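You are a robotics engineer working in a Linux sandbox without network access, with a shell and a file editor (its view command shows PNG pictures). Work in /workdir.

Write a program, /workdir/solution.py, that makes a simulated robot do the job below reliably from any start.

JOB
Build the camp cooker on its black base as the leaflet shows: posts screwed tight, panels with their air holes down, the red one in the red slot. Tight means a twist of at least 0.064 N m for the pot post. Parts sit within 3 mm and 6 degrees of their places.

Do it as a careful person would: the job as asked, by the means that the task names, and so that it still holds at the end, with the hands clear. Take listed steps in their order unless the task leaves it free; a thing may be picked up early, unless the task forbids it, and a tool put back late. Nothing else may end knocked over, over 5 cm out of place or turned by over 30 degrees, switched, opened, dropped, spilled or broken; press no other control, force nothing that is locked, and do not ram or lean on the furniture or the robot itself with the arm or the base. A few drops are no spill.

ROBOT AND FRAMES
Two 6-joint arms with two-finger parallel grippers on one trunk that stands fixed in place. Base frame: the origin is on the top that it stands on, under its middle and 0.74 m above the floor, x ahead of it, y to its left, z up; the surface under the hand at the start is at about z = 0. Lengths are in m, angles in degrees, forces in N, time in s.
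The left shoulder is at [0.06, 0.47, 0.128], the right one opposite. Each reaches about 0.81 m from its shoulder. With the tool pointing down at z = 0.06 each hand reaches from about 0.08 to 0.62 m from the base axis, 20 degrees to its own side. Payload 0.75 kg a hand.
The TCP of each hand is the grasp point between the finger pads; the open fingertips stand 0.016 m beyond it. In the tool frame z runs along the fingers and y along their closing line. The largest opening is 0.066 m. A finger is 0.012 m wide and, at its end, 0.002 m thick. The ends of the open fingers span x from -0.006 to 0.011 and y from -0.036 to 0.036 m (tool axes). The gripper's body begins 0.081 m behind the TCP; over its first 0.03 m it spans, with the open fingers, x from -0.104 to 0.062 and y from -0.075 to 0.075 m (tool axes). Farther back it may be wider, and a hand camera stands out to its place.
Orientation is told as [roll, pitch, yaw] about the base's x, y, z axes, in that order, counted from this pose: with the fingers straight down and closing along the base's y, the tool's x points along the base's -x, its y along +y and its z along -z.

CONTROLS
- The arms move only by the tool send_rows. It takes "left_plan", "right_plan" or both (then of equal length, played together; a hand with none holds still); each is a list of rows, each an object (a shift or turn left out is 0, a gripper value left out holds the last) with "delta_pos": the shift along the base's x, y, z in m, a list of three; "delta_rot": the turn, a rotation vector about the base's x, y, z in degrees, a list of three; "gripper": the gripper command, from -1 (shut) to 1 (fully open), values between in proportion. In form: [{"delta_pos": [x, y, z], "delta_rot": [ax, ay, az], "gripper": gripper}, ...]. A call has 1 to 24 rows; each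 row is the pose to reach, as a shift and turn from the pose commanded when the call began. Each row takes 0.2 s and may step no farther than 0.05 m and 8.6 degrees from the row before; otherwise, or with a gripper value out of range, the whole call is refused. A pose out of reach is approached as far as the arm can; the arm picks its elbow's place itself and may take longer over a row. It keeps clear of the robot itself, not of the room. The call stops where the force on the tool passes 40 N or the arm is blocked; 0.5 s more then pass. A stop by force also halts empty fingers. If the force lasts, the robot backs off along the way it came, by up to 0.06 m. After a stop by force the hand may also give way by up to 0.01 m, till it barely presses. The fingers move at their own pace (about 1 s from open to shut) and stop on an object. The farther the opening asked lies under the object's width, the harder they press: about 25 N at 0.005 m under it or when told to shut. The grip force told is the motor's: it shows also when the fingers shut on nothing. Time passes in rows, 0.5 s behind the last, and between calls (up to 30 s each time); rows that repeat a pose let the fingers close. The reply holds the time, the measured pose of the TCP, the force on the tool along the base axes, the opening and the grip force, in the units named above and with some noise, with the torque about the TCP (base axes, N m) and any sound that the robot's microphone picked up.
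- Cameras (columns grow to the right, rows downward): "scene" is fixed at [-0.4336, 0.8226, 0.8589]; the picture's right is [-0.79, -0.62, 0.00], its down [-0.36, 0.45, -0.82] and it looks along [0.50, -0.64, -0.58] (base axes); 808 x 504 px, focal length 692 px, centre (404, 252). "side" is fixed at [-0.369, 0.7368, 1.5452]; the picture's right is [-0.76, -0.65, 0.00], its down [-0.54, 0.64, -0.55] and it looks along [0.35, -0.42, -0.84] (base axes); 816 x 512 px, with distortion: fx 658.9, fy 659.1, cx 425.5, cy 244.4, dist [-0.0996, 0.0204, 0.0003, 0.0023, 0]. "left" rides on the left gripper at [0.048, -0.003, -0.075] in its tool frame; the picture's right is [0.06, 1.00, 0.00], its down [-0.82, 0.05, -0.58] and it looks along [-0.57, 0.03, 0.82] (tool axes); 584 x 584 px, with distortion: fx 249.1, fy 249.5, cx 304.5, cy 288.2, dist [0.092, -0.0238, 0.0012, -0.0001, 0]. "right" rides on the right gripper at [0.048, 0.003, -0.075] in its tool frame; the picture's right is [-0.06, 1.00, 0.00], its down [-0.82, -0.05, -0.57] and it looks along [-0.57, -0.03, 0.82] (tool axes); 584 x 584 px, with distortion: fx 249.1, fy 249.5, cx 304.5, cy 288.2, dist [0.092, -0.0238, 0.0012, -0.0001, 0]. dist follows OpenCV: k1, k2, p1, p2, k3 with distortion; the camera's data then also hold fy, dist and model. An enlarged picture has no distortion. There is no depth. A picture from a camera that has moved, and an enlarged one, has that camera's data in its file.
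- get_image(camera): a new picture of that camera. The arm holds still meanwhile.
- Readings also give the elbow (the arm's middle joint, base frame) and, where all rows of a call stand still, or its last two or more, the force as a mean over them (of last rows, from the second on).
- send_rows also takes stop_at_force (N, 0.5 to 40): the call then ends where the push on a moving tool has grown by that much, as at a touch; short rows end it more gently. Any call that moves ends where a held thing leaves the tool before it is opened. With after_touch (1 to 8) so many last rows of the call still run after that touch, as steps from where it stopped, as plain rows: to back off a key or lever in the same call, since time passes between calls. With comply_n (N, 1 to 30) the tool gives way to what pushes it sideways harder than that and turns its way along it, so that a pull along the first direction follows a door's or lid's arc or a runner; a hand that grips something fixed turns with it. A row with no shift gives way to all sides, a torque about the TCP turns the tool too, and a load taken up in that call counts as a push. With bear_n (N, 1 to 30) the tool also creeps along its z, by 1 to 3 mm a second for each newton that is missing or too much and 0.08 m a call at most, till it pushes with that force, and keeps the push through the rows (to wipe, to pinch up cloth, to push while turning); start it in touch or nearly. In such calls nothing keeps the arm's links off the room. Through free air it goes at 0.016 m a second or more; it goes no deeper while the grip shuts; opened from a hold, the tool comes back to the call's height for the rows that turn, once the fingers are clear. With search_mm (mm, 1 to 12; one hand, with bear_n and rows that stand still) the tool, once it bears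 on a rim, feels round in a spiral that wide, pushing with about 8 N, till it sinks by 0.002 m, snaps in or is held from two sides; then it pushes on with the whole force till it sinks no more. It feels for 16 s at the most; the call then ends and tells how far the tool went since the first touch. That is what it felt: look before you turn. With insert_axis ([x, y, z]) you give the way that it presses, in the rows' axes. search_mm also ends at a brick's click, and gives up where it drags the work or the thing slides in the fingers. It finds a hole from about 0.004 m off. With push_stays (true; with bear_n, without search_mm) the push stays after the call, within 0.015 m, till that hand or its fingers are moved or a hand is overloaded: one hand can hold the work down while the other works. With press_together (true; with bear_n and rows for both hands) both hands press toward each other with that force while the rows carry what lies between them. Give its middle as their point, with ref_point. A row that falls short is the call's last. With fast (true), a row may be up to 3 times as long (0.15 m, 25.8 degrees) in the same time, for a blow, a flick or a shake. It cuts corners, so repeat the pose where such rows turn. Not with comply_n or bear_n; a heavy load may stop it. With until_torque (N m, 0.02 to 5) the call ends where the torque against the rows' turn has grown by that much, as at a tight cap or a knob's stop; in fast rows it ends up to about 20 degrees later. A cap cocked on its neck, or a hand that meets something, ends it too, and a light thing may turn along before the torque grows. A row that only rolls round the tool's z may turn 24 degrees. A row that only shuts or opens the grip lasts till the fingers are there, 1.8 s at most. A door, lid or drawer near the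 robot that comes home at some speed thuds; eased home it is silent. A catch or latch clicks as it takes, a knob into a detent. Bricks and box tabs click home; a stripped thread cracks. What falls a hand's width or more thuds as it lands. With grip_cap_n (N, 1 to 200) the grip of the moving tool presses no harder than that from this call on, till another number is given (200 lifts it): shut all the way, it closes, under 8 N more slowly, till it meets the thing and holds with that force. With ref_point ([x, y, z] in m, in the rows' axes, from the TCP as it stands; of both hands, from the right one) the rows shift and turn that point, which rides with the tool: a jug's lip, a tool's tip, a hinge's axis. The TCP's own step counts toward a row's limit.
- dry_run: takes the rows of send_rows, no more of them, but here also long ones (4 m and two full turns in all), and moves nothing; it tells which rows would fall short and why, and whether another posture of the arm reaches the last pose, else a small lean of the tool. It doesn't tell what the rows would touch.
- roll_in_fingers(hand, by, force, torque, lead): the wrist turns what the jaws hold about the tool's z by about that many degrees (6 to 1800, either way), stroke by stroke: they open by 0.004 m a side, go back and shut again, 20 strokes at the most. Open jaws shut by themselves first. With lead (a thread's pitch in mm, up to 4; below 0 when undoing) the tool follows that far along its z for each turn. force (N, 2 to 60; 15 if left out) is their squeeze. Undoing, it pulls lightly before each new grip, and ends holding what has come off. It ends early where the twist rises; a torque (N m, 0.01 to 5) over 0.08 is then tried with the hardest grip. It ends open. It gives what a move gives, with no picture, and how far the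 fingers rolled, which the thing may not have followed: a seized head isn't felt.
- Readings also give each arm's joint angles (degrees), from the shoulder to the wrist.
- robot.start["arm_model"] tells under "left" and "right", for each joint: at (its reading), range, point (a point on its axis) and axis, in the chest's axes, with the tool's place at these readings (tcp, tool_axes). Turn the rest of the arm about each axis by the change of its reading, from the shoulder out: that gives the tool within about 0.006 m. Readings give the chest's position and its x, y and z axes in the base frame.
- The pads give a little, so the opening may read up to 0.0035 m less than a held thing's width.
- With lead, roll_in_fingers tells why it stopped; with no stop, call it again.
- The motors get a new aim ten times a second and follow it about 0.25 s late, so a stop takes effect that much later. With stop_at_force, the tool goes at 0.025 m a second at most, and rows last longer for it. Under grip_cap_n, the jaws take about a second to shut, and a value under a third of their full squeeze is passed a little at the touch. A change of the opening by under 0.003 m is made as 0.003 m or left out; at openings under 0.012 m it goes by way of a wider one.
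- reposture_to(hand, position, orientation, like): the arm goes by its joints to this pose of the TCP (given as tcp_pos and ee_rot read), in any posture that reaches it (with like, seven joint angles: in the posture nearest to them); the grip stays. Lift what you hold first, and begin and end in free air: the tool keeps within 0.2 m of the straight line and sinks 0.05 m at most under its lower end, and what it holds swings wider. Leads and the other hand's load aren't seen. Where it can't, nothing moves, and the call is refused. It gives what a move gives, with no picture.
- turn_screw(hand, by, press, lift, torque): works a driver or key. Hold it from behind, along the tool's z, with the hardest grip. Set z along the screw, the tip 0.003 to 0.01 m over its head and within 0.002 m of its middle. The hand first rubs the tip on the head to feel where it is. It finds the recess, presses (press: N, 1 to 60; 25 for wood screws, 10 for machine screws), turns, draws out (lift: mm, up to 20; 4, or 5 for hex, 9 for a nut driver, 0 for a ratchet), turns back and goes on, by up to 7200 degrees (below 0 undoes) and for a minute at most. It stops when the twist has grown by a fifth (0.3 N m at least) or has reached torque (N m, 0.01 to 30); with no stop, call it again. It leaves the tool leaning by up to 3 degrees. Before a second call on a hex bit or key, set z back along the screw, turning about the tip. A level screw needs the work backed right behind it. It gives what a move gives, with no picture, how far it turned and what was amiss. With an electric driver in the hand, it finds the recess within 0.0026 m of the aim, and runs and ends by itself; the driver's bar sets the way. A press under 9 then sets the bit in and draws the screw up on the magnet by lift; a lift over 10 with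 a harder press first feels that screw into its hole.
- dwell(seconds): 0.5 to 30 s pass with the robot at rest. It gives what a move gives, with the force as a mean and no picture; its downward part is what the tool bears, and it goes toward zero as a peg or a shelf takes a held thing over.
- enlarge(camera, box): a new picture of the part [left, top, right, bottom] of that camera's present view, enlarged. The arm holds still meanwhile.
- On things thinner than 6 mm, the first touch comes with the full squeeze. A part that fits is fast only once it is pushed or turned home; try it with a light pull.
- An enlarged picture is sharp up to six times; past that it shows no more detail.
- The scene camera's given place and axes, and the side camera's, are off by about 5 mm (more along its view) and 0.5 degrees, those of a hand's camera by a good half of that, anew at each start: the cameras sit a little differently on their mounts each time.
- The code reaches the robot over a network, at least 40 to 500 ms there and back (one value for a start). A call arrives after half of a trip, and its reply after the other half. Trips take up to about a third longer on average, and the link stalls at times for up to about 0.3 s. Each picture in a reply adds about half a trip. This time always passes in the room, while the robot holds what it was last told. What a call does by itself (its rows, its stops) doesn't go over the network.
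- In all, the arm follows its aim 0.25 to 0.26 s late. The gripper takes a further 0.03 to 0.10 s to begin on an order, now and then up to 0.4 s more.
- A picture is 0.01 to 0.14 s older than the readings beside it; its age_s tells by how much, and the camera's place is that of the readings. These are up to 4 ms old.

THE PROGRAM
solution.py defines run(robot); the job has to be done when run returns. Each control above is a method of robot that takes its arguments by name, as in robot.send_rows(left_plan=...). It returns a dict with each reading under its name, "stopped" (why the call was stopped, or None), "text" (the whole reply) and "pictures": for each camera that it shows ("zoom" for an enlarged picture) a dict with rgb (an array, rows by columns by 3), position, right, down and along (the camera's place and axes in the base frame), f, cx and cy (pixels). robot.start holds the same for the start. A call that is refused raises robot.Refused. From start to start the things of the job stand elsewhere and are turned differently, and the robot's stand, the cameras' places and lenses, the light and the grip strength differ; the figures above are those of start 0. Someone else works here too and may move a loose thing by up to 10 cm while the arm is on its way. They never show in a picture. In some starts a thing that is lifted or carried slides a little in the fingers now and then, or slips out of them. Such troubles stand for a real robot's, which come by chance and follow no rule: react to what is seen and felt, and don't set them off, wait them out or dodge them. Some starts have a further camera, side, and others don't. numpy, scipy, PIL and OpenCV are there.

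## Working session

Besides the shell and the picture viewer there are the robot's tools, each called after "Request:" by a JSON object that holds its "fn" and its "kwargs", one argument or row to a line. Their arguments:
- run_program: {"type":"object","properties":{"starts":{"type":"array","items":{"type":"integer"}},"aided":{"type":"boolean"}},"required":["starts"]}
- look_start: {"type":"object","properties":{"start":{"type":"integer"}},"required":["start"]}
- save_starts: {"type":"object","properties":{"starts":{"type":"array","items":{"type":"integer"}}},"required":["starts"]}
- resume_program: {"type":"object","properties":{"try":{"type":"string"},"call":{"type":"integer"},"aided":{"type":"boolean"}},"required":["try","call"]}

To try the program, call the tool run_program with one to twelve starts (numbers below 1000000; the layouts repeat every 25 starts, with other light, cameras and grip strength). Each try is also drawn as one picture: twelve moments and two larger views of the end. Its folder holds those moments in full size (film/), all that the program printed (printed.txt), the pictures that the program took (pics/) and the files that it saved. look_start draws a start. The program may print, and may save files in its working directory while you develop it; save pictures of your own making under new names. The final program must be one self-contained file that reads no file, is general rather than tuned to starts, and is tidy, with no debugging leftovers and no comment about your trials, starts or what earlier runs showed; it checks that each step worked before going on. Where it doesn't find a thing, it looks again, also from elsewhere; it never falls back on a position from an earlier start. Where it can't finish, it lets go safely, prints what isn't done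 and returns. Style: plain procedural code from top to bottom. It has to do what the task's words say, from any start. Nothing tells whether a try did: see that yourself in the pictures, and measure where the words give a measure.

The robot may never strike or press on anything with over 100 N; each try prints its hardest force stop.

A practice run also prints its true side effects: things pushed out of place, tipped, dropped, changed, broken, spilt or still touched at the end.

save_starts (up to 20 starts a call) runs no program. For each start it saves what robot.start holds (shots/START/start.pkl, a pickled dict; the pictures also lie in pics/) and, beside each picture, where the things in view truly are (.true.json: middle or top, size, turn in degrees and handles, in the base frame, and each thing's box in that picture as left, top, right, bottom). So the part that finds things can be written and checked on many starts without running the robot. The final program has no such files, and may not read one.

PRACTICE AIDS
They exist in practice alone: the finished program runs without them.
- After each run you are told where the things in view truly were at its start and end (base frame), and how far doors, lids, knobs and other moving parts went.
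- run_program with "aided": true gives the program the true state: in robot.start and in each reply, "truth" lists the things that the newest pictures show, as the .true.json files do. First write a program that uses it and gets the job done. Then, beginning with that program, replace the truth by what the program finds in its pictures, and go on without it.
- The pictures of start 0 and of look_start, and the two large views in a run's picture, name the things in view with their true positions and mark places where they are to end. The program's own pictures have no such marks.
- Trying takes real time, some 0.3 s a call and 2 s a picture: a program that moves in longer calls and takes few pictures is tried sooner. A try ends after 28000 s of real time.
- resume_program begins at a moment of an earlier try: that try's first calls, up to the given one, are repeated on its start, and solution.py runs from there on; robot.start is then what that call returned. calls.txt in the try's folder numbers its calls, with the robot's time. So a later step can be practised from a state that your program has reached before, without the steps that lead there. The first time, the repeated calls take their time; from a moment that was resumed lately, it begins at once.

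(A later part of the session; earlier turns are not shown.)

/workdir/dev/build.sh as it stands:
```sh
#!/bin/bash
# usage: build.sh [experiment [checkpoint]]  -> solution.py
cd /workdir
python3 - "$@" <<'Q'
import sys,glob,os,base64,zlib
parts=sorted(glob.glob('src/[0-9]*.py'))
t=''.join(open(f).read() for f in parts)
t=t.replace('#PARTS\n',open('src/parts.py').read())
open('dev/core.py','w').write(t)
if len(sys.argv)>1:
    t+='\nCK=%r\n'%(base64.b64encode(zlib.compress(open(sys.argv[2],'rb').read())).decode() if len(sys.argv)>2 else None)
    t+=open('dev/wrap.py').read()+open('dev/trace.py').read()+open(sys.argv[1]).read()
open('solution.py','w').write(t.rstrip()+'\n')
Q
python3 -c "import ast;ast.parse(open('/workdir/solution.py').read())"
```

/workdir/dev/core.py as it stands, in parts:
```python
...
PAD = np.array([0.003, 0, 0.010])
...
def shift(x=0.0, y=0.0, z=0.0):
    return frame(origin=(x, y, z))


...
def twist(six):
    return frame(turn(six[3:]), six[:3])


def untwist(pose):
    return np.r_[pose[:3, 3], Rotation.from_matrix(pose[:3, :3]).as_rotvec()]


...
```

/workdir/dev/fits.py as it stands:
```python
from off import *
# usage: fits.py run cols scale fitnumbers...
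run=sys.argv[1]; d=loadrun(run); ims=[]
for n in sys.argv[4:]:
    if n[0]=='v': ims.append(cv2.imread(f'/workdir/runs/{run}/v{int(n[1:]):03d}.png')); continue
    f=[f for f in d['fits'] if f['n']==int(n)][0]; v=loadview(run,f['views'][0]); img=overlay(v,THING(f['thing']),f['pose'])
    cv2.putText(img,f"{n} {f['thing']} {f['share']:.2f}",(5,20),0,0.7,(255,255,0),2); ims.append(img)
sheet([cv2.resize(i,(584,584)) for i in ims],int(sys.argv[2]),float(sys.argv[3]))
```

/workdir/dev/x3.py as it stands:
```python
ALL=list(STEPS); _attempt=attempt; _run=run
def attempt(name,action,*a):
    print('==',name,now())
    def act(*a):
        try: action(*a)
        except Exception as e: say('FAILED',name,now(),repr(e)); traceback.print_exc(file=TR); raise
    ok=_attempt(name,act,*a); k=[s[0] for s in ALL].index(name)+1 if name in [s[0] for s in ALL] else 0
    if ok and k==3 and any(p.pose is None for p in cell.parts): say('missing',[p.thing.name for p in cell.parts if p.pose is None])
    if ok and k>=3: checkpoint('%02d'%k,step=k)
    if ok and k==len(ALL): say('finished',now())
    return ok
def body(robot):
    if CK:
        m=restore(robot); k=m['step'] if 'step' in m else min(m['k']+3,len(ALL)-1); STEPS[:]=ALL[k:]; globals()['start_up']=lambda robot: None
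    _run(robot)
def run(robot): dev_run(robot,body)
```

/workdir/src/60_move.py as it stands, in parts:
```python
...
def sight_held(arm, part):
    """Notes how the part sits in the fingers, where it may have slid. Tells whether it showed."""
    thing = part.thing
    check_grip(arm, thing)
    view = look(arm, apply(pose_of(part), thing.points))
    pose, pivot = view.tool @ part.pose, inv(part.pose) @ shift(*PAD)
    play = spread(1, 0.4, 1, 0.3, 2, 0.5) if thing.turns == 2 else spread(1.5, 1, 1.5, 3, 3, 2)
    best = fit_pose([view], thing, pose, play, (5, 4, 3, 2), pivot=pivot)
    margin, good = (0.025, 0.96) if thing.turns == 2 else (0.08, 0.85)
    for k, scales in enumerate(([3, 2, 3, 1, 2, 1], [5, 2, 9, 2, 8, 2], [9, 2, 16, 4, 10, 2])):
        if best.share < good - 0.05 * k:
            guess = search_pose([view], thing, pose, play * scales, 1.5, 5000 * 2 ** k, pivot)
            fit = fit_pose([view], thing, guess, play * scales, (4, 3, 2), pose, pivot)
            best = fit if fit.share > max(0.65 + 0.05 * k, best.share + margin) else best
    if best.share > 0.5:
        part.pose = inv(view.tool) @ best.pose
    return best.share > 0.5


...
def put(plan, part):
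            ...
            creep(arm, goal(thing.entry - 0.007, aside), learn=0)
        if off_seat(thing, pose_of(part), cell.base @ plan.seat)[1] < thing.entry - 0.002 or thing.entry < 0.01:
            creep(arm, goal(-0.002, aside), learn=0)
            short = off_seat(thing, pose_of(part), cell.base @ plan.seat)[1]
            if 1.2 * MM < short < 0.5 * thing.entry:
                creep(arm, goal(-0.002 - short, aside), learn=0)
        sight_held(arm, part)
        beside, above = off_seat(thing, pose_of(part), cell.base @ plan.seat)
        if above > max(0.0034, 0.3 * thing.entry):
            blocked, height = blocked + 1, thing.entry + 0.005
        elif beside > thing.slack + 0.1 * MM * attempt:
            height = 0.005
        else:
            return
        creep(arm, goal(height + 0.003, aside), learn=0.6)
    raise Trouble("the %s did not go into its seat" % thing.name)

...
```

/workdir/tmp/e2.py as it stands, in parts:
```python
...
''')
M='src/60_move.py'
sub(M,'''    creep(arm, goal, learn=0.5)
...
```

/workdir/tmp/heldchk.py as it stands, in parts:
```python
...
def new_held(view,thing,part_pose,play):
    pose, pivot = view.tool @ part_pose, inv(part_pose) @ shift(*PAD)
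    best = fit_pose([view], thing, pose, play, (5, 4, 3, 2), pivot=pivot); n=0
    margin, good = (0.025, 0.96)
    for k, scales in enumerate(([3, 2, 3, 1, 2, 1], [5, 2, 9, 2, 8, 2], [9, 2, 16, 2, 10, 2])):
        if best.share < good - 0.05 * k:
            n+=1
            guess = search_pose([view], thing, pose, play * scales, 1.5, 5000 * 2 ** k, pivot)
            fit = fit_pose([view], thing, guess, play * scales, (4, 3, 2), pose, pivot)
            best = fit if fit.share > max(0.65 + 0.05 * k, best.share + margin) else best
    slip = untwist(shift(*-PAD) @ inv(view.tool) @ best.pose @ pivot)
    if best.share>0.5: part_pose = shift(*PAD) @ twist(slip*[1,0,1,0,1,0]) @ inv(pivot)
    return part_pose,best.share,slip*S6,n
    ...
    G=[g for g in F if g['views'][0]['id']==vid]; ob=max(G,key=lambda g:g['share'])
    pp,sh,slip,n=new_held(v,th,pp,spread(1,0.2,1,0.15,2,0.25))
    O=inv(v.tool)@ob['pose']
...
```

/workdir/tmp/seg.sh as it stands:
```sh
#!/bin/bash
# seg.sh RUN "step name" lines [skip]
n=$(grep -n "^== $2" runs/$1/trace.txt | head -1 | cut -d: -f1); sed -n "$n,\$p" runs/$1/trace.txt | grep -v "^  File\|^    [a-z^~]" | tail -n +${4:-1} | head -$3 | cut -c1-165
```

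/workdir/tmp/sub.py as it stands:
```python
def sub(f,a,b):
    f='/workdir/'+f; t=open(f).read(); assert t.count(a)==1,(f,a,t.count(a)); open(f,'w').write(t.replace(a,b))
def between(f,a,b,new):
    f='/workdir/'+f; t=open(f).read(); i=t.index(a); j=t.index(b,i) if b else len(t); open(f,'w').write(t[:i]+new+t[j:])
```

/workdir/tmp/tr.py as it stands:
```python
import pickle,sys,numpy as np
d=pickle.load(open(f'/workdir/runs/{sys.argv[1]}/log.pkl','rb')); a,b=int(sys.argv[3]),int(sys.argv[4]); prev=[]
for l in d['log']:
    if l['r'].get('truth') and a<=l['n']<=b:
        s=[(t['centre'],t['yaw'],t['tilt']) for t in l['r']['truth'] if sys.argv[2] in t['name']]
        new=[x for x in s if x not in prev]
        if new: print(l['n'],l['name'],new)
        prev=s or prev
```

View /workdir/tmp/m.png

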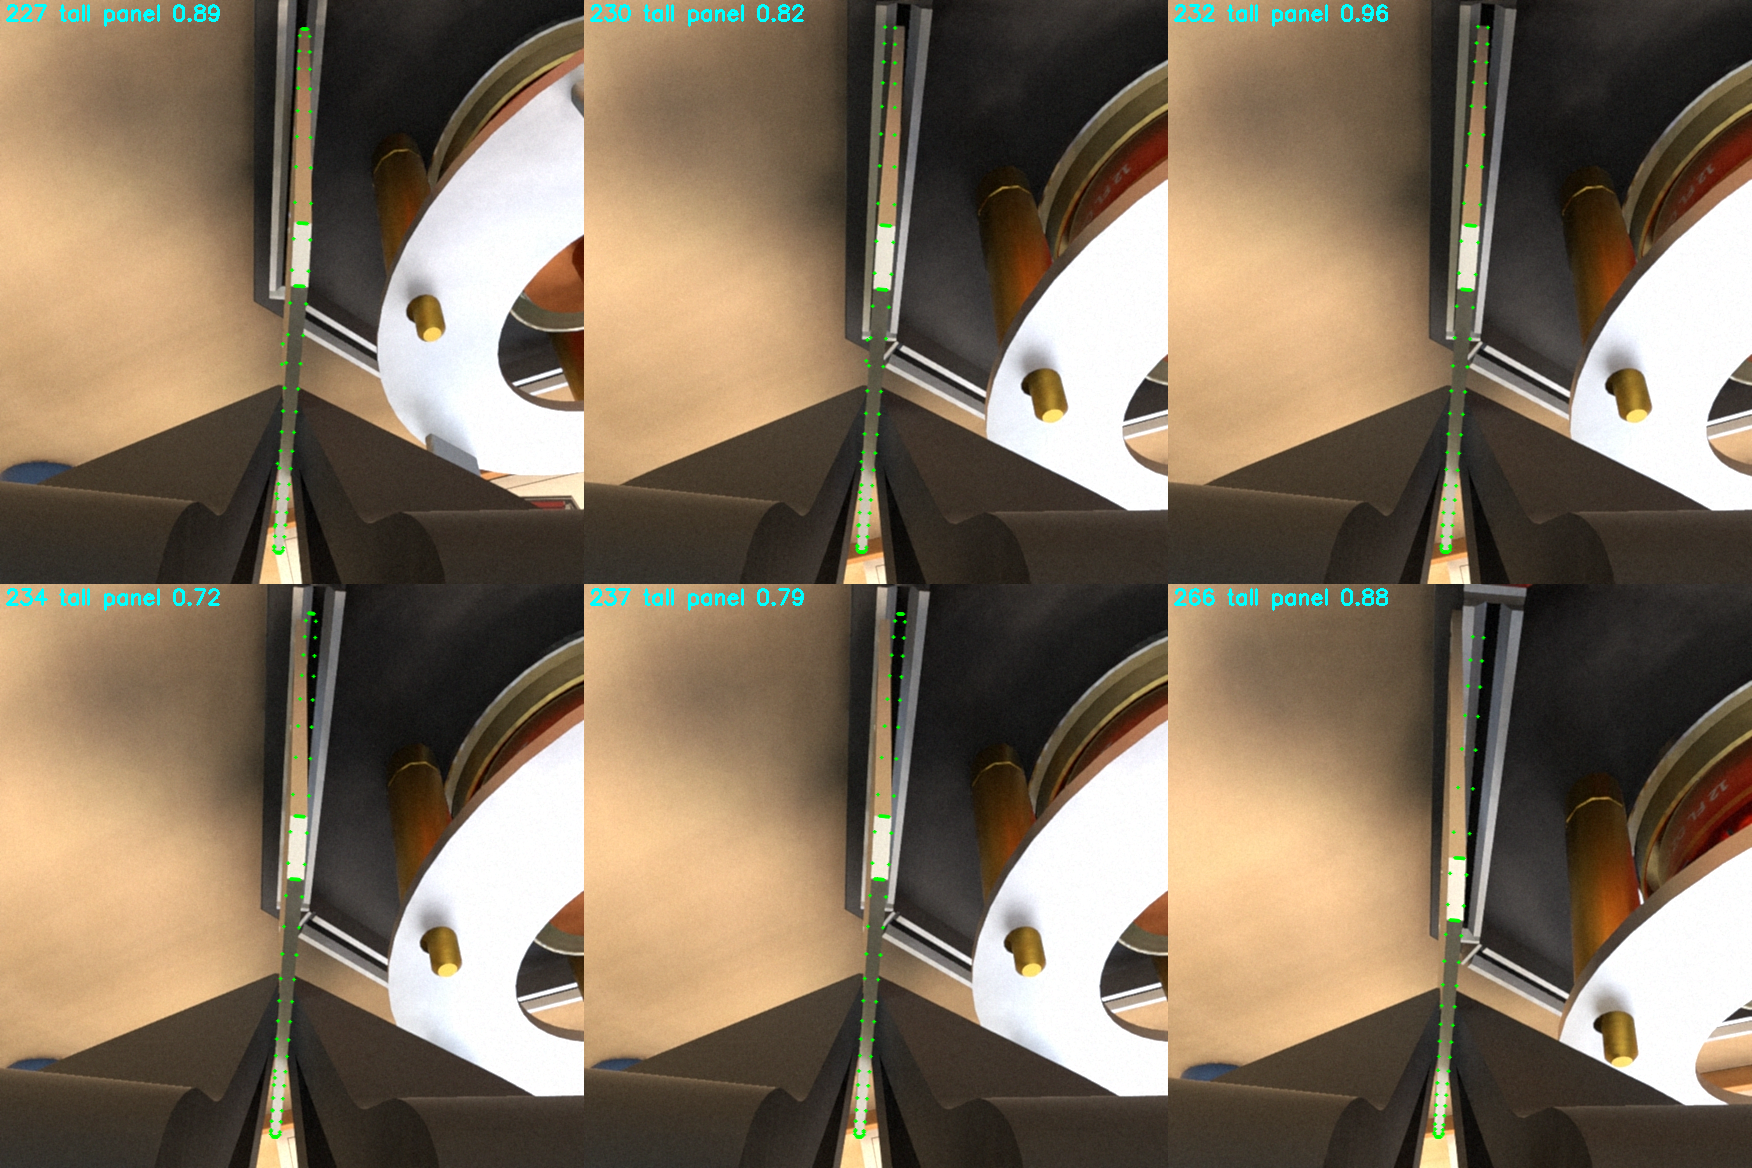

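```bash
cd /workdir/tmp && cat > e40.py <<'Q'
from sub import *
sub('src/60_move.py','''    """Notes how the part sits in the fingers, where it may have slid. Tells whether it showed."""''',
'''    """Notes how the part sits in the fingers, where it may have slid; a panel slides only in its plane. Tells whether it showed."""''')
sub('src/60_move.py','''        part.pose = inv(view.tool) @ best.pose
    return best.share > 0.5''','''        slip = untwist(inv(pose @ pivot) @ best.pose @ pivot) * ([1, 0, 1, 0, 1, 0] if thing.turns == 2 else 1)
        part.pose = shift(*PAD) @ twist(slip) @ inv(pivot)
    return best.share > 0.5''')
sub('src/60_move.py','''        if above > max(0.0034, 0.3 * thing.entry):''','''        if above > max(0.0034, 0.3 * thing.entry) or beside > thing.slack + 0.002:''')
Q
python3 e40.py && cd .. && dev/build.sh dev/x3.py && cd tmp && sed -i 's/pp,sh,slip,n=new_held(v,th,pp,spread(1,0.2,1,0.15,2,0.25))/pp,sh,slip,n=new_held(v,th,pp,spread(1,0.4,1,0.3,2,0.5))/; s/\[9, 2, 16, 2, 10, 2\]/[9, 2, 16, 4, 10, 2]/' heldchk.py && python3 heldchk.py 039_start205; python3 heldchk.py 039_start201 | head -50
```

```text
-- tall panel left
v130 old 0.94/2 foot [28.84  0.19 83.19]  new 0.94/2 foot [28.84  0.   83.19] slip [ 0.21  0.13  0.07 -0.08 -0.47 -0.1 ]
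v132 old 0.89/3 foot [28.93  0.14 83.22]  new 0.89/3 foot [28.94  0.   83.24] slip [ 0.01  0.07  0.08 -0.03  0.06  0.02]
v133 old 0.96/3 foot [30.59  2.04 81.93]  new 0.96/4 foot [30.63  0.   81.92] slip [ 0.31  0.03 -0.81 -1.47  1.09  0.56]
v135 old 0.79/4 foot [30.63  3.31 82.01]  new 0.92/2 foot [30.29  0.   82.4 ] slip [-0.14  0.08  0.4  -0.01 -0.16 -0.04]
v136 old 0.87/4 foot [30.71  4.18 81.89]  new 0.91/2 foot [30.79  0.   81.93] slip [ 0.13  0.07 -0.33 -0.13  0.3   0.09]
v138 old 0.78/4 foot [33.24  5.22 79.15]  new 0.91/3 foot [30.73  0.   81.86] slip [-0.01  0.06 -0.08  0.02 -0.04 -0.04]
v139 old 0.90/3 foot [33.85  4.52 80.43]  new 0.95/2 foot [33.92  0.   80.51] slip [-0.07  0.04 -0.   -0.71  2.63  0.35]
v141 old 0.83/4 foot [36.81  5.5  76.93]  new 0.90/3 foot [32.94  0.   81.34] slip [-0.31  0.1   0.54  0.03 -0.54 -0.06]
v142 old 0.88/4 foot [35.71  4.4  79.46]  new 0.91/3 foot [35.56  0.   79.74] slip [ 0.21  0.06 -0.54  0.34  1.95 -0.34]
v144 old 0.88/3 foot [35.74  4.21 79.52]  new 0.92/2 foot [35.75  0.   79.65] slip [ 0.06  0.07 -0.03  0.29  0.11 -0.31]
v145 old 0.88/4 foot [36.7   3.68 78.67]  new 0.86/4 foot [36.67  0.   78.79] slip [-0.07  0.09 -0.39  0.51  0.81 -0.74]
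-- tall panel left
v119 old 0.99/1 foot [ 1.54 -0.   86.22]  new 0.99/1 foot [ 1.54  0.   86.22] slip [ 0.91 -0.03 -0.3  -0.02 -0.45 -0.04]
v121 old 0.98/1 foot [ 1.9  -0.12 86.08]  new 0.98/1 foot [ 1.9   0.   86.08] slip [ 0.06 -0.03 -0.15  0.06  0.22 -0.07]
v122 old 0.99/1 foot [ 1.93 -0.43 86.13]  new 0.99/1 foot [ 1.89  0.   86.15] slip [-0.02 -0.04  0.07  0.27  0.02 -0.03]
-- tall panel right
v127 old 0.96/2 foot [ 2.77  0.21 84.28]  new 0.96/2 foot [ 2.77  0.   84.28] slip [ 0.26  0.01 -0.33 -0.15 -0.23 -0.05]
v129 old 0.94/2 foot [ 2.66  0.09 88.53]  new 0.94/2 foot [ 2.66  0.   88.53] slip [-0.08 -0.01  4.25 -0.04 -0.02 -0.05]
v130 old 0.94/2 foot [ 3.03  0.02 88.28]  new 0.93/2 foot [ 2.98 -0.   88.31] slip [ 0.04  0.01 -0.23  0.05  0.2  -0.07]
-- tall panel left
v139 old 0.99/1 foot [41.    0.02 77.2 ]  new 0.99/1 foot [41.  -0.  77.2] slip [ 0.08  0.03  0.17  0.01 -0.36 -0.  ]
v141 old 0.98/1 foot [41.    0.08 77.18]  new 0.98/1 foot [41.   -0.   77.18] slip [-0.    0.03 -0.02 -0.03 -0.    0.03]
v142 old 1.00/1 foot [41.67 -0.04 76.36]  new 1.00/1 foot [41.68 -0.   76.35] slip [ 0.35 -0.02 -0.64 -0.01  0.29 -0.05]
-- tall panel left
v153 old 1.00/1 foot [40.47  0.05 79.3 ]  new 1.00/1 foot [40.47 -0.   79.3 ] slip [ 0.71  0.04 -0.5  -0.01 -1.51 -0.  ]
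v155 old 0.96/2 foot [43.54  0.71 82.32]  new 0.96/2 foot [43.54 -0.   82.33] slip [ 2.18  0.07  3.51 -0.74  0.74 -0.38]
v156 old 0.96/2 foot [44.4   0.17 81.37]  new 0.95/2 foot [44.41 -0.   81.37] slip [ 0.27 -0.02 -0.62 -0.35  0.47 -0.55]
-- tall panel left
v165 old 0.96/1 foot [17.27  0.01 86.89]  new 0.96/1 foot [17.27  0.   86.89] slip [ 0.26 -0.01 -0.21 -0.02  0.05  0.01]
v167 old 0.99/1 foot [17.3   0.03 86.84]  new 0.99/1 foot [17.3   0.   86.84] slip [ 0.03 -0.01 -0.04 -0.04  0.01 -0.04]
v168 old 0.99/1 foot [18.11 -0.12 86.31]  new 0.99/1 foot [18.12  0.   86.31] slip [ 0.19 -0.06 -0.41  0.04  0.47 -0.09]
-- tall panel left
v177 old 0.94/2 foot [ 1.9   0.07 86.12]  new 0.94/2 foot [ 1.9  -0.   86.12] slip [ 0.3  -0.   -0.16 -0.06 -0.54 -0.04]
v179 old 0.99/1 foot [ 1.92  0.01 86.16]  new 0.99/1 foot [ 1.92 -0.   86.16] slip [-0.02 -0.    0.04 -0.    0.03 -0.02]
v180 old 1.00/1 foot [ 1.87 -0.59 86.19]  new 1.00/1 foot [ 1.88 -0.   86.19] slip [-0.01  0.01  0.03  0.46 -0.02 -0.05]
-- red panel left
v189 old 0.98/2 foot [ 2.19 -0.02 49.  ]  new 0.93/2 foot [ 2.2  -0.   48.93] slip [ 0.67 -0.02 -0.1  -0.   -0.73 -0.05]
v191 old 0.96/2 foot [ 2.09  0.07 49.31]  new 0.96/2 foot [ 2.09 -0.   49.3 ] slip [-0.06  0.02  0.36 -0.07 -0.08  0.01]
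v192 old 0.92/3 foot [ 2.2  -0.32 49.02]  new 0.93/3 foot [ 2.28 -0.   49.  ] slip [ 0.06 -0.02 -0.3   0.51  0.18 -0.01]
```

```bash
cd /workdir && grep -n "examine pan" runs/039_start214/trace.txt | head -8; tmp/seg.sh 039_start214 "pan" 75 | grep -v "^   \(creep\|grip\|settle\)"; python3 tmp/tr.py 039_start214 "priming" 0 500 | head
```

```text
95:   examine pan False 0.41 [185.3 -114.6 5.9]
97:   examine pan False 0.16 [385.7 181.7 2.5]
99:   examine pan False 0.11 [373.8 -177.6 1.5]
101:   examine pan False 0.18 [450.3 241.1 6.7]
103:   examine pan False 0.14 [509.5 -237.0 0.6]
105:   examine pan False 0.14 [412.6 239.3 0.9]
448:   examine pan False 0.45 [184.4 -116.5 9.5]
450:   examine pan False 0.14 [148.3 -56.3 15.3]
== pan c259 t559
 take pan c259 t559 right cost 14.3 at [185.3 -114.6 5.9] grip [33.0 0.0 11.5] lean 0
      fit152 c262 v[82] pan share 0.54 n 58 at [ 185.44 -114.6     5.27] tilt 6.2 d [ 0.74 -0.09 -1.16 -0.66 -4.73 -0.12]
      fit153 c262 v[82] pan share 0.38 n 42 at [ 184.71 -114.66    8.31] tilt 2.3 d [-0.15  0.    0.47  0.37  0.05  0.01]
      fit154 c262 v[82] pan share 0.38 n 41 at [ 184.72 -114.52    7.31] tilt 4.2 d [ 0.96  0.03 -1.41 -0.05 -3.65 -0.01]
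the pan is not where it was
 RECOVER pan c262 t566 Lost('the pan is not where it was') open 18.0
      fit155 c266 v[83] pan share 0.55 n 79 at [ 183.83 -114.      8.74] tilt 3.1 d [-0.06 -0.16  1.05 -0.16 -0.95 -0.04]
      fit156 c266 v[83] pan share 0.62 n 89 at [ 183.87 -114.84    7.63] tilt 2.7 d [ 0.33  0.39 -1.43  1.82 -1.83  0.12]
      fit157 c266 v[83] pan share 0.55 n 74 at [ 183.8  -114.27    9.16] tilt 2.7 d [ 0.11 -0.23  0.84 -1.6  -1.45 -0.08]
      fit158 c269 v[83, 84] pan share 0.39 n 110 at [ 183.49 -115.54    9.16] tilt 3.4 d [ 0.17 -0.45  0.04 -0.68 -0.58  0.02]
      fit159 c269 v[83, 84] pan share 0.35 n 100 at [ 183.35 -115.58    9.82] tilt 4.8 d [-0.12 -0.09 -0.65 -0.66  0.63 -0.05]
      fit160 c269 v[83, 84] pan share 0.40 n 113 at [ 184.16 -115.67    8.61] tilt 5.5 d [ 0.4  -0.12 -0.76  0.3  -1.32  0.11]
 look_for pan c269 t583 [185.3 -114.6 5.9]
      fit161 c276 v[85, 86, 87] pan share 0.78 n 334 at [ 184.36 -116.53    9.49] tilt 12.5 d [-0.12  0.25  0.19  3.22  1.79  0.03]
   examine pan False 0.45 [184.4 -116.5 9.5]
      fit162 c276 v[87, 86, 85] pan share 0.22 n 92 at [148.27 -56.3   15.3 ] tilt 16.6 d [ 0.94 -0.3   0.32  0.88 -0.05 -0.03]
   examine pan False 0.14 [148.3 -56.3 15.3]
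      fit163 c276 v[85, 86, 87] pan share 0.35 n 152 at [212.36 -57.19  10.35] tilt 4.0 d [ 1.06 -0.17 -1.15  0.57  0.96  0.03]
   examine pan False 0.13 [212.4 -57.2 10.4]
      fit164 c276 v[85, 86, 87] pan share 0.28 n 109 at [213.3   8.1  16.5] tilt 7.1 d [ 0.79  0.03  2.    2.18  0.36 -0.03]
   examine pan False 0.14 [213.3 8.1 16.5]
      fit165 c276 v[85, 87, 86] pan share 0.23 n 96 at [ 153.9  -179.07   -3.21] tilt 1.9 d [ 1.91  0.83  0.1   3.65 -1.31 -0.02]
   examine pan False 0.10 [153.9 -179.1 -3.2]
      fit166 c276 v[85, 86, 87] pan share 0.24 n 102 at [213.25 -19.54  16.51] tilt 23.7 d [ 0.76  1.12  1.82  0.2  -1.59 -0.68]
   examine pan False 0.10 [213.3 -19.5 16.5]
   found [184.4 -116.5 9.5] tilt 12
 take pan c276 t598 right cost 14.3 at [184.4 -116.5 9.5] grip [33.0 0.0 11.5] lean 0
      fit167 c279 v[88] pan share 0.43 n 42 at [ 186.34 -114.21    6.26] tilt 10.7 d [ 0.65  0.45  0.43  1.34 -3.32  0.45]
      fit168 c279 v[88] pan share 0.47 n 46 at [ 186.47 -114.12    6.51] tilt 11.5 d [ 0.26  0.79  0.2   2.43 -1.79  0.58]
      fit169 c279 v[88] pan share 0.42 n 41 at [ 186.38 -114.21    6.41] tilt 10.9 d [ 0.76  0.54  0.61  1.83 -4.13  0.59]
the pan is not where it was
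 RECOVER pan c279 t608 Lost('the pan is not where it was') open 17.6
      fit170 c283 v[89] pan share 0.72 n 101 at [ 186.6  -114.44    7.16] tilt 15.3 d [ 0.96  0.38  1.32  2.32 -3.37  0.63]
      fit171 c283 v[89] pan share 0.52 n 73 at [ 185.96 -114.62    8.07] tilt 13.6 d [-0.93  0.98 -3.11  4.38  0.23  1.06]
      fit172 c283 v[89] pan share 0.67 n 95 at [ 186.6  -114.45    7.18] tilt 15.3 d [ 1.13  0.7   0.77  4.3  -4.21  1.17]
      fit173 c286 v[89, 90] pan share 0.53 n 146 at [ 185.91 -115.18    7.66] tilt 12.8 d [ 1.45  0.45 -0.87  1.78 -7.07  0.67]
      fit174 c286 v[89, 90] pan share 0.51 n 139 at [ 185.87 -115.2     7.62] tilt 12.6 d [ 1.36  0.64 -0.38  3.54 -6.47  1.04]
      fit175 c286 v[89, 90] pan share 0.55 n 151 at [ 186.03 -115.16    7.6 ] tilt 13.4 d [ 1.17  0.91 -1.88  4.03 -3.92  1.09]
 look_for pan c286 t626 [184.4 -116.5 9.5]
      fit176 c293 v[91, 92, 93] pan share 0.77 n 331 at [ 183.05 -113.79    5.15] tilt 4.5 d [-0.93 -0.32 -0.92 -0.7   4.1   0.3 ]
   examine pan False 0.44 [183.1 -113.8 5.2]
      fit177 c293 v[92, 91, 93] pan share 0.24 n 95 at [212.63   9.23  13.99] tilt 9.5 d [ 0.1  -0.81 -0.7   0.45 -0.9  -0.15]
   examine pan False 0.13 [212.6 9.2 14.0]
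      fit178 c293 v[92, 93, 91] pan share 0.19 n 83 at [148.63 -55.24  12.19] tilt 19.3 d [-0.35 -0.22  0.28 -0.63  1.43  0.52]
   examine pan False 0.14 [148.6 -55.2 12.2]
      fit179 c293 v[91, 92, 93] pan share 0.32 n 132 at [213.31 -54.38   3.77] tilt 9.8 d [-0.45 -1.35 -0.02 -2.34  2.34  0.46]
   examine pan False 0.13 [213.3 -54.4 3.8]
      fit180 c293 v[91, 92, 93] pan share 0.17 n 67 at [ 281.73 -158.69   19.3 ] tilt 12.6 d [ 0.58  0.79 -0.28  0.99 -0.32  0.23]
   examine pan False 0.12 [281.7 -158.7 19.3]
      fit181 c293 v[91, 93, 92] pan share 0.19 n 82 at [ 153.83 -183.92    0.36] tilt 21.0 d [ 1.57 -0.88 -0.62  0.89 -0.03 -0.  ]
   examine pan False 0.05 [153.8 -183.9 0.4]
   found [183.1 -113.8 5.2] tilt 4
 take pan c293 t638 right cost 14.6 at [183.1 -113.8 5.2] grip [33.0 0.0 11.5] lean 0
      fit182 c297 v[94] pan share 0.45 n 48 at [ 185.36 -112.52    3.41] tilt 10.1 d [ 0.96  0.12 -0.56 -0.91 -3.46 -0.53]
      fit183 c297 v[94] pan share 0.39 n 42 at [ 184.89 -112.85    3.62] tilt 7.2 d [ 0.76  0.17 -0.64 -0.92 -1.22 -0.19]
      fit184 c297 v[94] pan share 0.39 n 42 at [ 185.43 -112.56    3.87] tilt 9.2 d [ 0.29 -0.09  0.03  0.56 -0.11  0.05]
the pan is not where it was
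 RECOVER pan c297 t652 Lost('the pan is not where it was') open 18.4
      fit185 c302 v[95] pan share 0.38 n 54 at [ 181.35 -113.69    9.01] tilt 3.6 d [ 0.19 -0.56  0.85 -0.39 -2.22 -0.14]
      fit186 c302 v[95] pan share 0.30 n 43 at [ 180.74 -113.39    6.57] tilt 4.2 d [-0.34 -0.36  0.61 -0.19  0.41  0.03]
      fit187 c302 v[95] pan share 0.38 n 54 at [ 181.33 -113.63    8.87] tilt 3.7 d [ 0.24 -0.55  0.96 -0.11 -1.93 -0.12]
      fit188 c305 v[95, 96] pan share 0.51 n 141 at [ 185.63 -114.13    7.26] tilt 10.1 d [ 0.89  0.28  0.59  1.34 -4.39  0.12]
      fit189 c305 v[95, 96] pan share 0.44 n 120 at [ 185.33 -114.92    6.85] tilt 9.0 d [ 0.57  0.06  0.86  0.12 -3.8   0.17]
      fit190 c305 v[95, 96] pan share 0.51 n 141 at [ 185.61 -114.17    7.27] tilt 10.0 d [ 1.25 -0.02  0.75 -0.11 -6.04 -0.16]
 look_for pan c305 t672 [183.1 -113.8 5.2]
1 send_rows [([0.183, -0.114, 0.017], -25.0, 16)]
142 send_rows [([0.182, -0.114, 0.017], -25.0, 16)]
167 send_rows [([0.182, -0.114, 0.016], -25.0, 16)]
212 send_rows [([0.181, -0.114, 0.016], -25.0, 16)]
255 send_rows [([0.181, -0.114, 0.016], -25.0, 15)]
328 send_rows [([0.181, -0.114, 0.016], -25.0, 14)]
329 send_rows [([0.181, -0.115, 0.044], -25.0, 14)]
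331 send_rows [([0.288, -0.07, 0.134], -114.0, 3)]
332 send_rows [([0.335, -0.056, 0.052], -140.0, 1)]
335 send_rows [([0.334, -0.057, 0.037], -141.0, 1)]
```

```bash
cd /workdir && grep -n "examine pan" runs/039_start220/trace.txt | head -8; tmp/seg.sh 039_start220 "pan" 45 | grep -v "^   \(creep\|grip\|settle\)"; python3 tmp/tr.py 039_start220 "priming" 0 500 | head
```

```text
95:   examine pan False 0.40 [186.4 -192.5 -1.7]
97:   examine pan False 0.15 [391.7 186.7 -4.2]
99:   examine pan False 0.09 [435.0 127.0 8.5]
101:   examine pan False 0.10 [454.2 247.2 1.1]
103:   examine pan False 0.12 [129.1 445.8 0.9]
105:   examine pan False 0.08 [415.1 246.3 -2.5]
456:   examine pan False 0.47 [190.1 -197.6 4.6]
458:   examine pan False 0.06 [221.6 -75.8 -6.2]
== pan c252 t617
 take pan c252 t617 right cost 14.5 at [186.4 -192.5 -1.7] grip [33.0 0.0 11.5] lean 0
      fit154 c255 v[83] pan share 0.49 n 52 at [ 187.94 -196.15   -0.88] tilt 5.0 d [-0.18  0.01  0.93  1.07 -0.01  0.04]
      fit155 c255 v[83] pan share 0.48 n 51 at [ 188.15 -195.53   -0.38] tilt 7.4 d [ 0.02 -0.24  0.45 -0.02 -1.13 -0.13]
      fit156 c255 v[83] pan share 0.43 n 46 at [ 187.96 -196.3    -1.24] tilt 4.1 d [ 0.03  0.26  0.45  1.21 -0.09  0.04]
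the pan is not where it was
 RECOVER pan c255 t625 Lost('the pan is not where it was') open 18.0
      fit157 c259 v[84] pan share 0.38 n 54 at [ 192.12 -197.53   -1.43] tilt 3.7 d [ 0.81  0.46 -0.45  1.76 -3.98  0.07]
      fit158 c259 v[84] pan share 0.39 n 56 at [ 192.12 -197.48   -1.58] tilt 3.6 d [ 0.89  0.28 -1.41  0.46 -2.99  0.12]
      fit159 c259 v[84] pan share 0.37 n 53 at [ 192.11 -197.49   -1.52] tilt 4.7 d [ 0.12  0.12 -0.77  0.22 -0.2   0.02]
      fit160 c262 v[84, 85] pan share 0.38 n 106 at [ 188.3  -195.67    5.97] tilt 9.5 d [ 0.46 -0.03  0.75  2.07 -1.98 -0.03]
      fit161 c262 v[84, 85] pan share 0.38 n 110 at [ 187.43 -198.06    7.84] tilt 4.7 d [ 0.25 -0.45  0.65 -0.42 -1.31  0.06]
      fit162 c262 v[84, 85] pan share 0.36 n 103 at [ 187.29 -197.81    6.78] tilt 2.8 d [ 0.53 -0.07 -0.02  0.25 -1.9   0.07]
 look_for pan c262 t644 [186.4 -192.5 -1.7]
      fit163 c270 v[86, 87, 88] pan share 0.73 n 309 at [ 190.07 -197.62    4.59] tilt 13.9 d [ 0.61  0.05  1.86 -0.75  1.41 -0.19]
   examine pan False 0.47 [190.1 -197.6 4.6]
      fit164 c270 v[86, 87, 88] pan share 0.28 n 114 at [221.6  -75.75  -6.18] tilt 9.5 d [ 0.49  1.26 -0.08  0.36 -1.16  0.12]
   examine pan False 0.06 [221.6 -75.8 -6.2]
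      fit165 c270 v[86, 87, 88] pan share 0.19 n 83 at [ 222.17 -142.42   -0.54] tilt 12.2 d [ 0.91  1.14 -0.08 -0.45 -1.06  0.03]
   examine pan False 0.11 [222.2 -142.4 -0.5]
      fit166 c270 v[86, 87, 88] pan share 0.22 n 89 at [ 220.98 -257.82   -1.56] tilt 8.1 d [-0.62  0.52  0.42 -3.2   1.03  0.03]
   examine pan False 0.09 [221.0 -257.8 -1.6]
      fit167 c270 v[86] pan share 0.25 n 35 at [ 217.6  -352.63   18.65] tilt 5.8 d [ 0.12 -0.43  0.04  0.39  1.83  0.19]
   examine pan False 0.13 [217.6 -352.6 18.6]
      fit168 c270 v[88, 87, 86] pan share 0.23 n 89 at [156.58 -42.15  18.76] tilt 14.0 d [ 1.35 -0.49  0.02  1.39 -0.91 -0.23]
   examine pan False 0.09 [156.6 -42.2 18.8]
   found [190.1 -197.6 4.6] tilt 14
 take pan c270 t663 right cost 14.1 at [190.1 -197.6 4.6] grip [33.0 0.0 11.5] lean 0
      fit169 c273 v[89] pan share 0.78 n 78 at [ 190.24 -197.29    6.81] tilt 14.8 d [ 0.1  -0.23  1.32 -0.25 -1.36 -0.08]
      fit170 c273 v[89] pan share 0.76 n 76 at [ 190.26 -197.33    6.91] tilt 14.9 d [-0.15 -0.07 -0.38 -0.41  0.5  -0.11]
      fit171 c273 v[89] pan share 0.77 n 77 at [ 190.25 -197.32    6.87] tilt 14.9 d [-0.18 -0.25  0.08 -0.61  0.66 -0.16]
      fit172 c277 v[90] pan share 0.44 n 35 at [ 190.6  -197.55   36.75] tilt 14.7 d [ 0.08 -0.14 -1.28 -1.43  0.33 -0.4 ]
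      fit173 c277 v[90] pan share 0.77 n 65 at [ 190.86 -198.43   37.9 ] tilt 14.7 d [ 0.34 -1.02 -0.13  0.07  0.27  0.1 ]
      fit174 c277 v[90] pan share 0.77 n 65 at [ 190.86 -198.43   37.9 ] tilt 14.7 d [ 0.35 -1.03 -0.13  0.06  0.28  0.12]
 put c277 t682 [0.0 0.0 10.0]
      fit175 c279 v[91] base share 0.93 n 102 at [340.22 -50.12   8.98] tilt 0.1 d [ 0.05  0.05  0.11 -0.01 -0.07 -0.44]
      fit176 c280 v[92] pan share 0.78 n 57 at [340.81 -50.27  40.43] tilt 0.4 d [ 0.03 -0.02 -0.09 -0.06  0.   -0.01]
1 send_rows [([0.182, -0.201, 0.016], -111.0, 16)]
145 send_rows [([0.181, -0.201, 0.016], -111.0, 16)]
183 send_rows [([0.181, -0.201, 0.016], -111.0, 15)]
233 send_rows [([0.18, -0.201, 0.016], -111.0, 15)]
275 send_rows [([0.181, -0.202, 0.016], -111.0, 15)]
276 send_rows [([0.181, -0.203, 0.047], -111.0, 15)]
278 send_rows [([0.335, -0.056, 0.05], -144.0, 0)]
280 enlarge [([0.335, -0.057, 0.05], -144.0, 0)]
281 send_rows [([0.336, -0.057, 0.038], -145.0, 1)]
282 send_rows [([0.336, -0.057, 0.036], -145.0, 1)]
```

```bash
cd /workdir && python3 dev/fits.py 039_start214 3 1.0 152 168 170 182 188 161; tmp/seg.sh 039_start214 "pan" 140 76 | grep -v "^   \(creep\|grip\|settle\|examine\)" | head -40
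```

```text
      fit191 c312 v[97, 98, 99] pan share 0.79 n 337 at [ 186.27 -114.94    0.24] tilt 12.4 d [-0.39  0.49 -0.68  1.52  1.29  0.19]
      fit192 c312 v[98, 99, 97] pan share 0.21 n 90 at [148.54 -55.67  17.02] tilt 18.1 d [ 0.07 -0.01  0.71  0.76  0.8   0.23]
      fit193 c312 v[97, 98, 99] pan share 0.25 n 107 at [212.67 -18.77  16.59] tilt 21.0 d [ 1.94  2.11 -0.11  0.54 -0.51 -0.18]
      fit194 c312 v[97, 98, 99] pan share 0.30 n 129 at [214.84 -56.96   2.03] tilt 8.4 d [-0.23 -2.71  2.6  -0.62  1.59 -0.23]
      fit195 c312 v[98, 97, 99] pan share 0.27 n 108 at [213.64  10.98   4.59] tilt 7.1 d [ 1.42 -1.54  2.4  -0.58 -2.18 -0.27]
      fit196 c312 v[97, 98, 99] pan share 0.18 n 75 at [ 152.73 -180.55   -4.32] tilt 6.6 d [ 0.21  0.28 -0.63 -0.07  2.4   0.13]
   found [186.3 -114.9 0.2] tilt 12
 take pan c312 t684 right cost 14.7 at [186.3 -114.9 0.2] grip [33.0 0.0 11.5] lean 0
      fit197 c315 v[100] pan share 0.44 n 47 at [ 186.53 -114.79    4.87] tilt 13.2 d [ 0.04  0.2   1.39  0.77 -0.19  0.19]
      fit198 c315 v[100] pan share 0.40 n 42 at [ 185.72 -114.04   -0.49] tilt 10.7 d [-0.06  0.39 -0.1   0.56  2.04  0.  ]
      fit199 c315 v[100] pan share 0.41 n 43 at [ 185.34 -114.37   -1.51] tilt 9.3 d [ 0.26 -0.13  0.85 -0.15 -1.05  0.05]
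the pan is not where it was
 RECOVER pan c315 t693 Lost('the pan is not where it was') open 17.8
      fit200 c320 v[101] pan share 0.45 n 60 at [ 186.81 -113.99    3.8 ] tilt 15.2 d [-0.1   0.04  0.69  1.76 -1.17  0.5 ]
      fit201 c320 v[101] pan share 0.58 n 80 at [ 184.13 -115.34    7.65] tilt 5.8 d [-0.81 -0.28  2.63  0.16  3.05 -0.16]
      fit202 c320 v[101] pan share 0.86 n 115 at [ 186.41 -114.49    7.55] tilt 15.4 d [ 0.19  0.28  3.04  1.21 -4.16  0.33]
      fit203 c323 v[101, 102] pan share 0.76 n 208 at [ 186.41 -114.5     7.61] tilt 15.6 d [ 0.08  0.19 -0.03  1.99 -1.49  0.56]
      fit204 c323 v[101, 102] pan share 0.76 n 209 at [ 186.41 -114.5     7.62] tilt 15.6 d [ 0.51  0.13 -0.44  0.58 -4.42  0.17]
      fit205 c323 v[101, 102] pan share 0.76 n 209 at [ 186.41 -114.5     7.62] tilt 15.6 d [ 0.32 -0.2   1.39 -0.22 -2.08 -0.06]
 take pan c323 t714 right cost 14.5 at [186.4 -114.5 7.6] grip [33.0 0.0 11.5] lean 0
      fit206 c326 v[103] pan share 0.87 n 84 at [ 186.41 -114.22    7.94] tilt 14.7 d [ 0.06  0.07  0.68  0.26 -0.53  0.07]
      fit207 c330 v[104] pan share 0.33 n 27 at [ 185.9  -115.87   35.53] tilt 14.9 d [ 0.1   0.08  0.07 -0.76 -0.25 -0.24]
      fit208 c330 v[104] pan share 0.86 n 69 at [ 186.18 -115.13   35.43] tilt 13.3 d [ 0.38  0.83 -0.02  0.41  1.29  0.12]
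 put c330 t729 [0.0 0.0 10.0]
      fit209 c333 v[105] base share 0.88 n 140 at [337.34 -56.95   8.76] tilt 0.0 d [ 0.21 -0.31  0.28 -0.04 -0.01 -0.24]
      fit210 c334 v[106] pan share 0.84 n 65 at [338.4  -56.32  42.89] tilt 0.2 d [-0.11 -0.15 -0.06 -0.43  0.44  0.04]
      fit211 c334 v[106] pan share 0.84 n 65 at [338.4  -56.32  42.88] tilt 0.2 d [-0.11 -0.15 -0.07 -0.42  0.46  0.01]
   off_seat beside 0.1 above 9.6 tilt 0.3
   off_seat beside 0.1 above 0.7 tilt 0.1
      fit212 c337 v[107] pan share 0.82 n 46 at [337.43 -56.99  19.32] tilt 0.3 d [-0.05 -0.03 -0.15 -0.09  0.21  0.01]
      fit213 c337 v[107] pan share 0.81 n 46 at [337.43 -56.98  19.3 ] tilt 0.3 d [-0.06 -0.03 -0.17 -0.08  0.22  0.  ]
   off_seat beside 0.2 above 0.6 tilt 0.3
 release c337 t743
      fit214 c341 v[108] base share 0.92 n 163 at [337.42 -56.98   9.27] tilt 0.0 d [ 0.08 -0.1   0.2  -0.   -0.02 -0.12]
      fit215 c342 v[109] pan share 0.81 n 68 at [337.31 -57.55  18.22] tilt 0.5 d [-0.66 -0.27  0.09 -0.53  2.74  0.02]
   off_seat beside 0.7 above -1.0 tilt 0.5
 seated True c342 t749
   TRUTH pan [0.0 -1.0 0.0] yaw -140.0 tilt 0 base [0.334, -0.057, 0.02] -90.0 panels []
   off_seat beside 0.7 above -1.0 tilt 0.5
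## checkpoint 10 at call 342 clock 748.7
```

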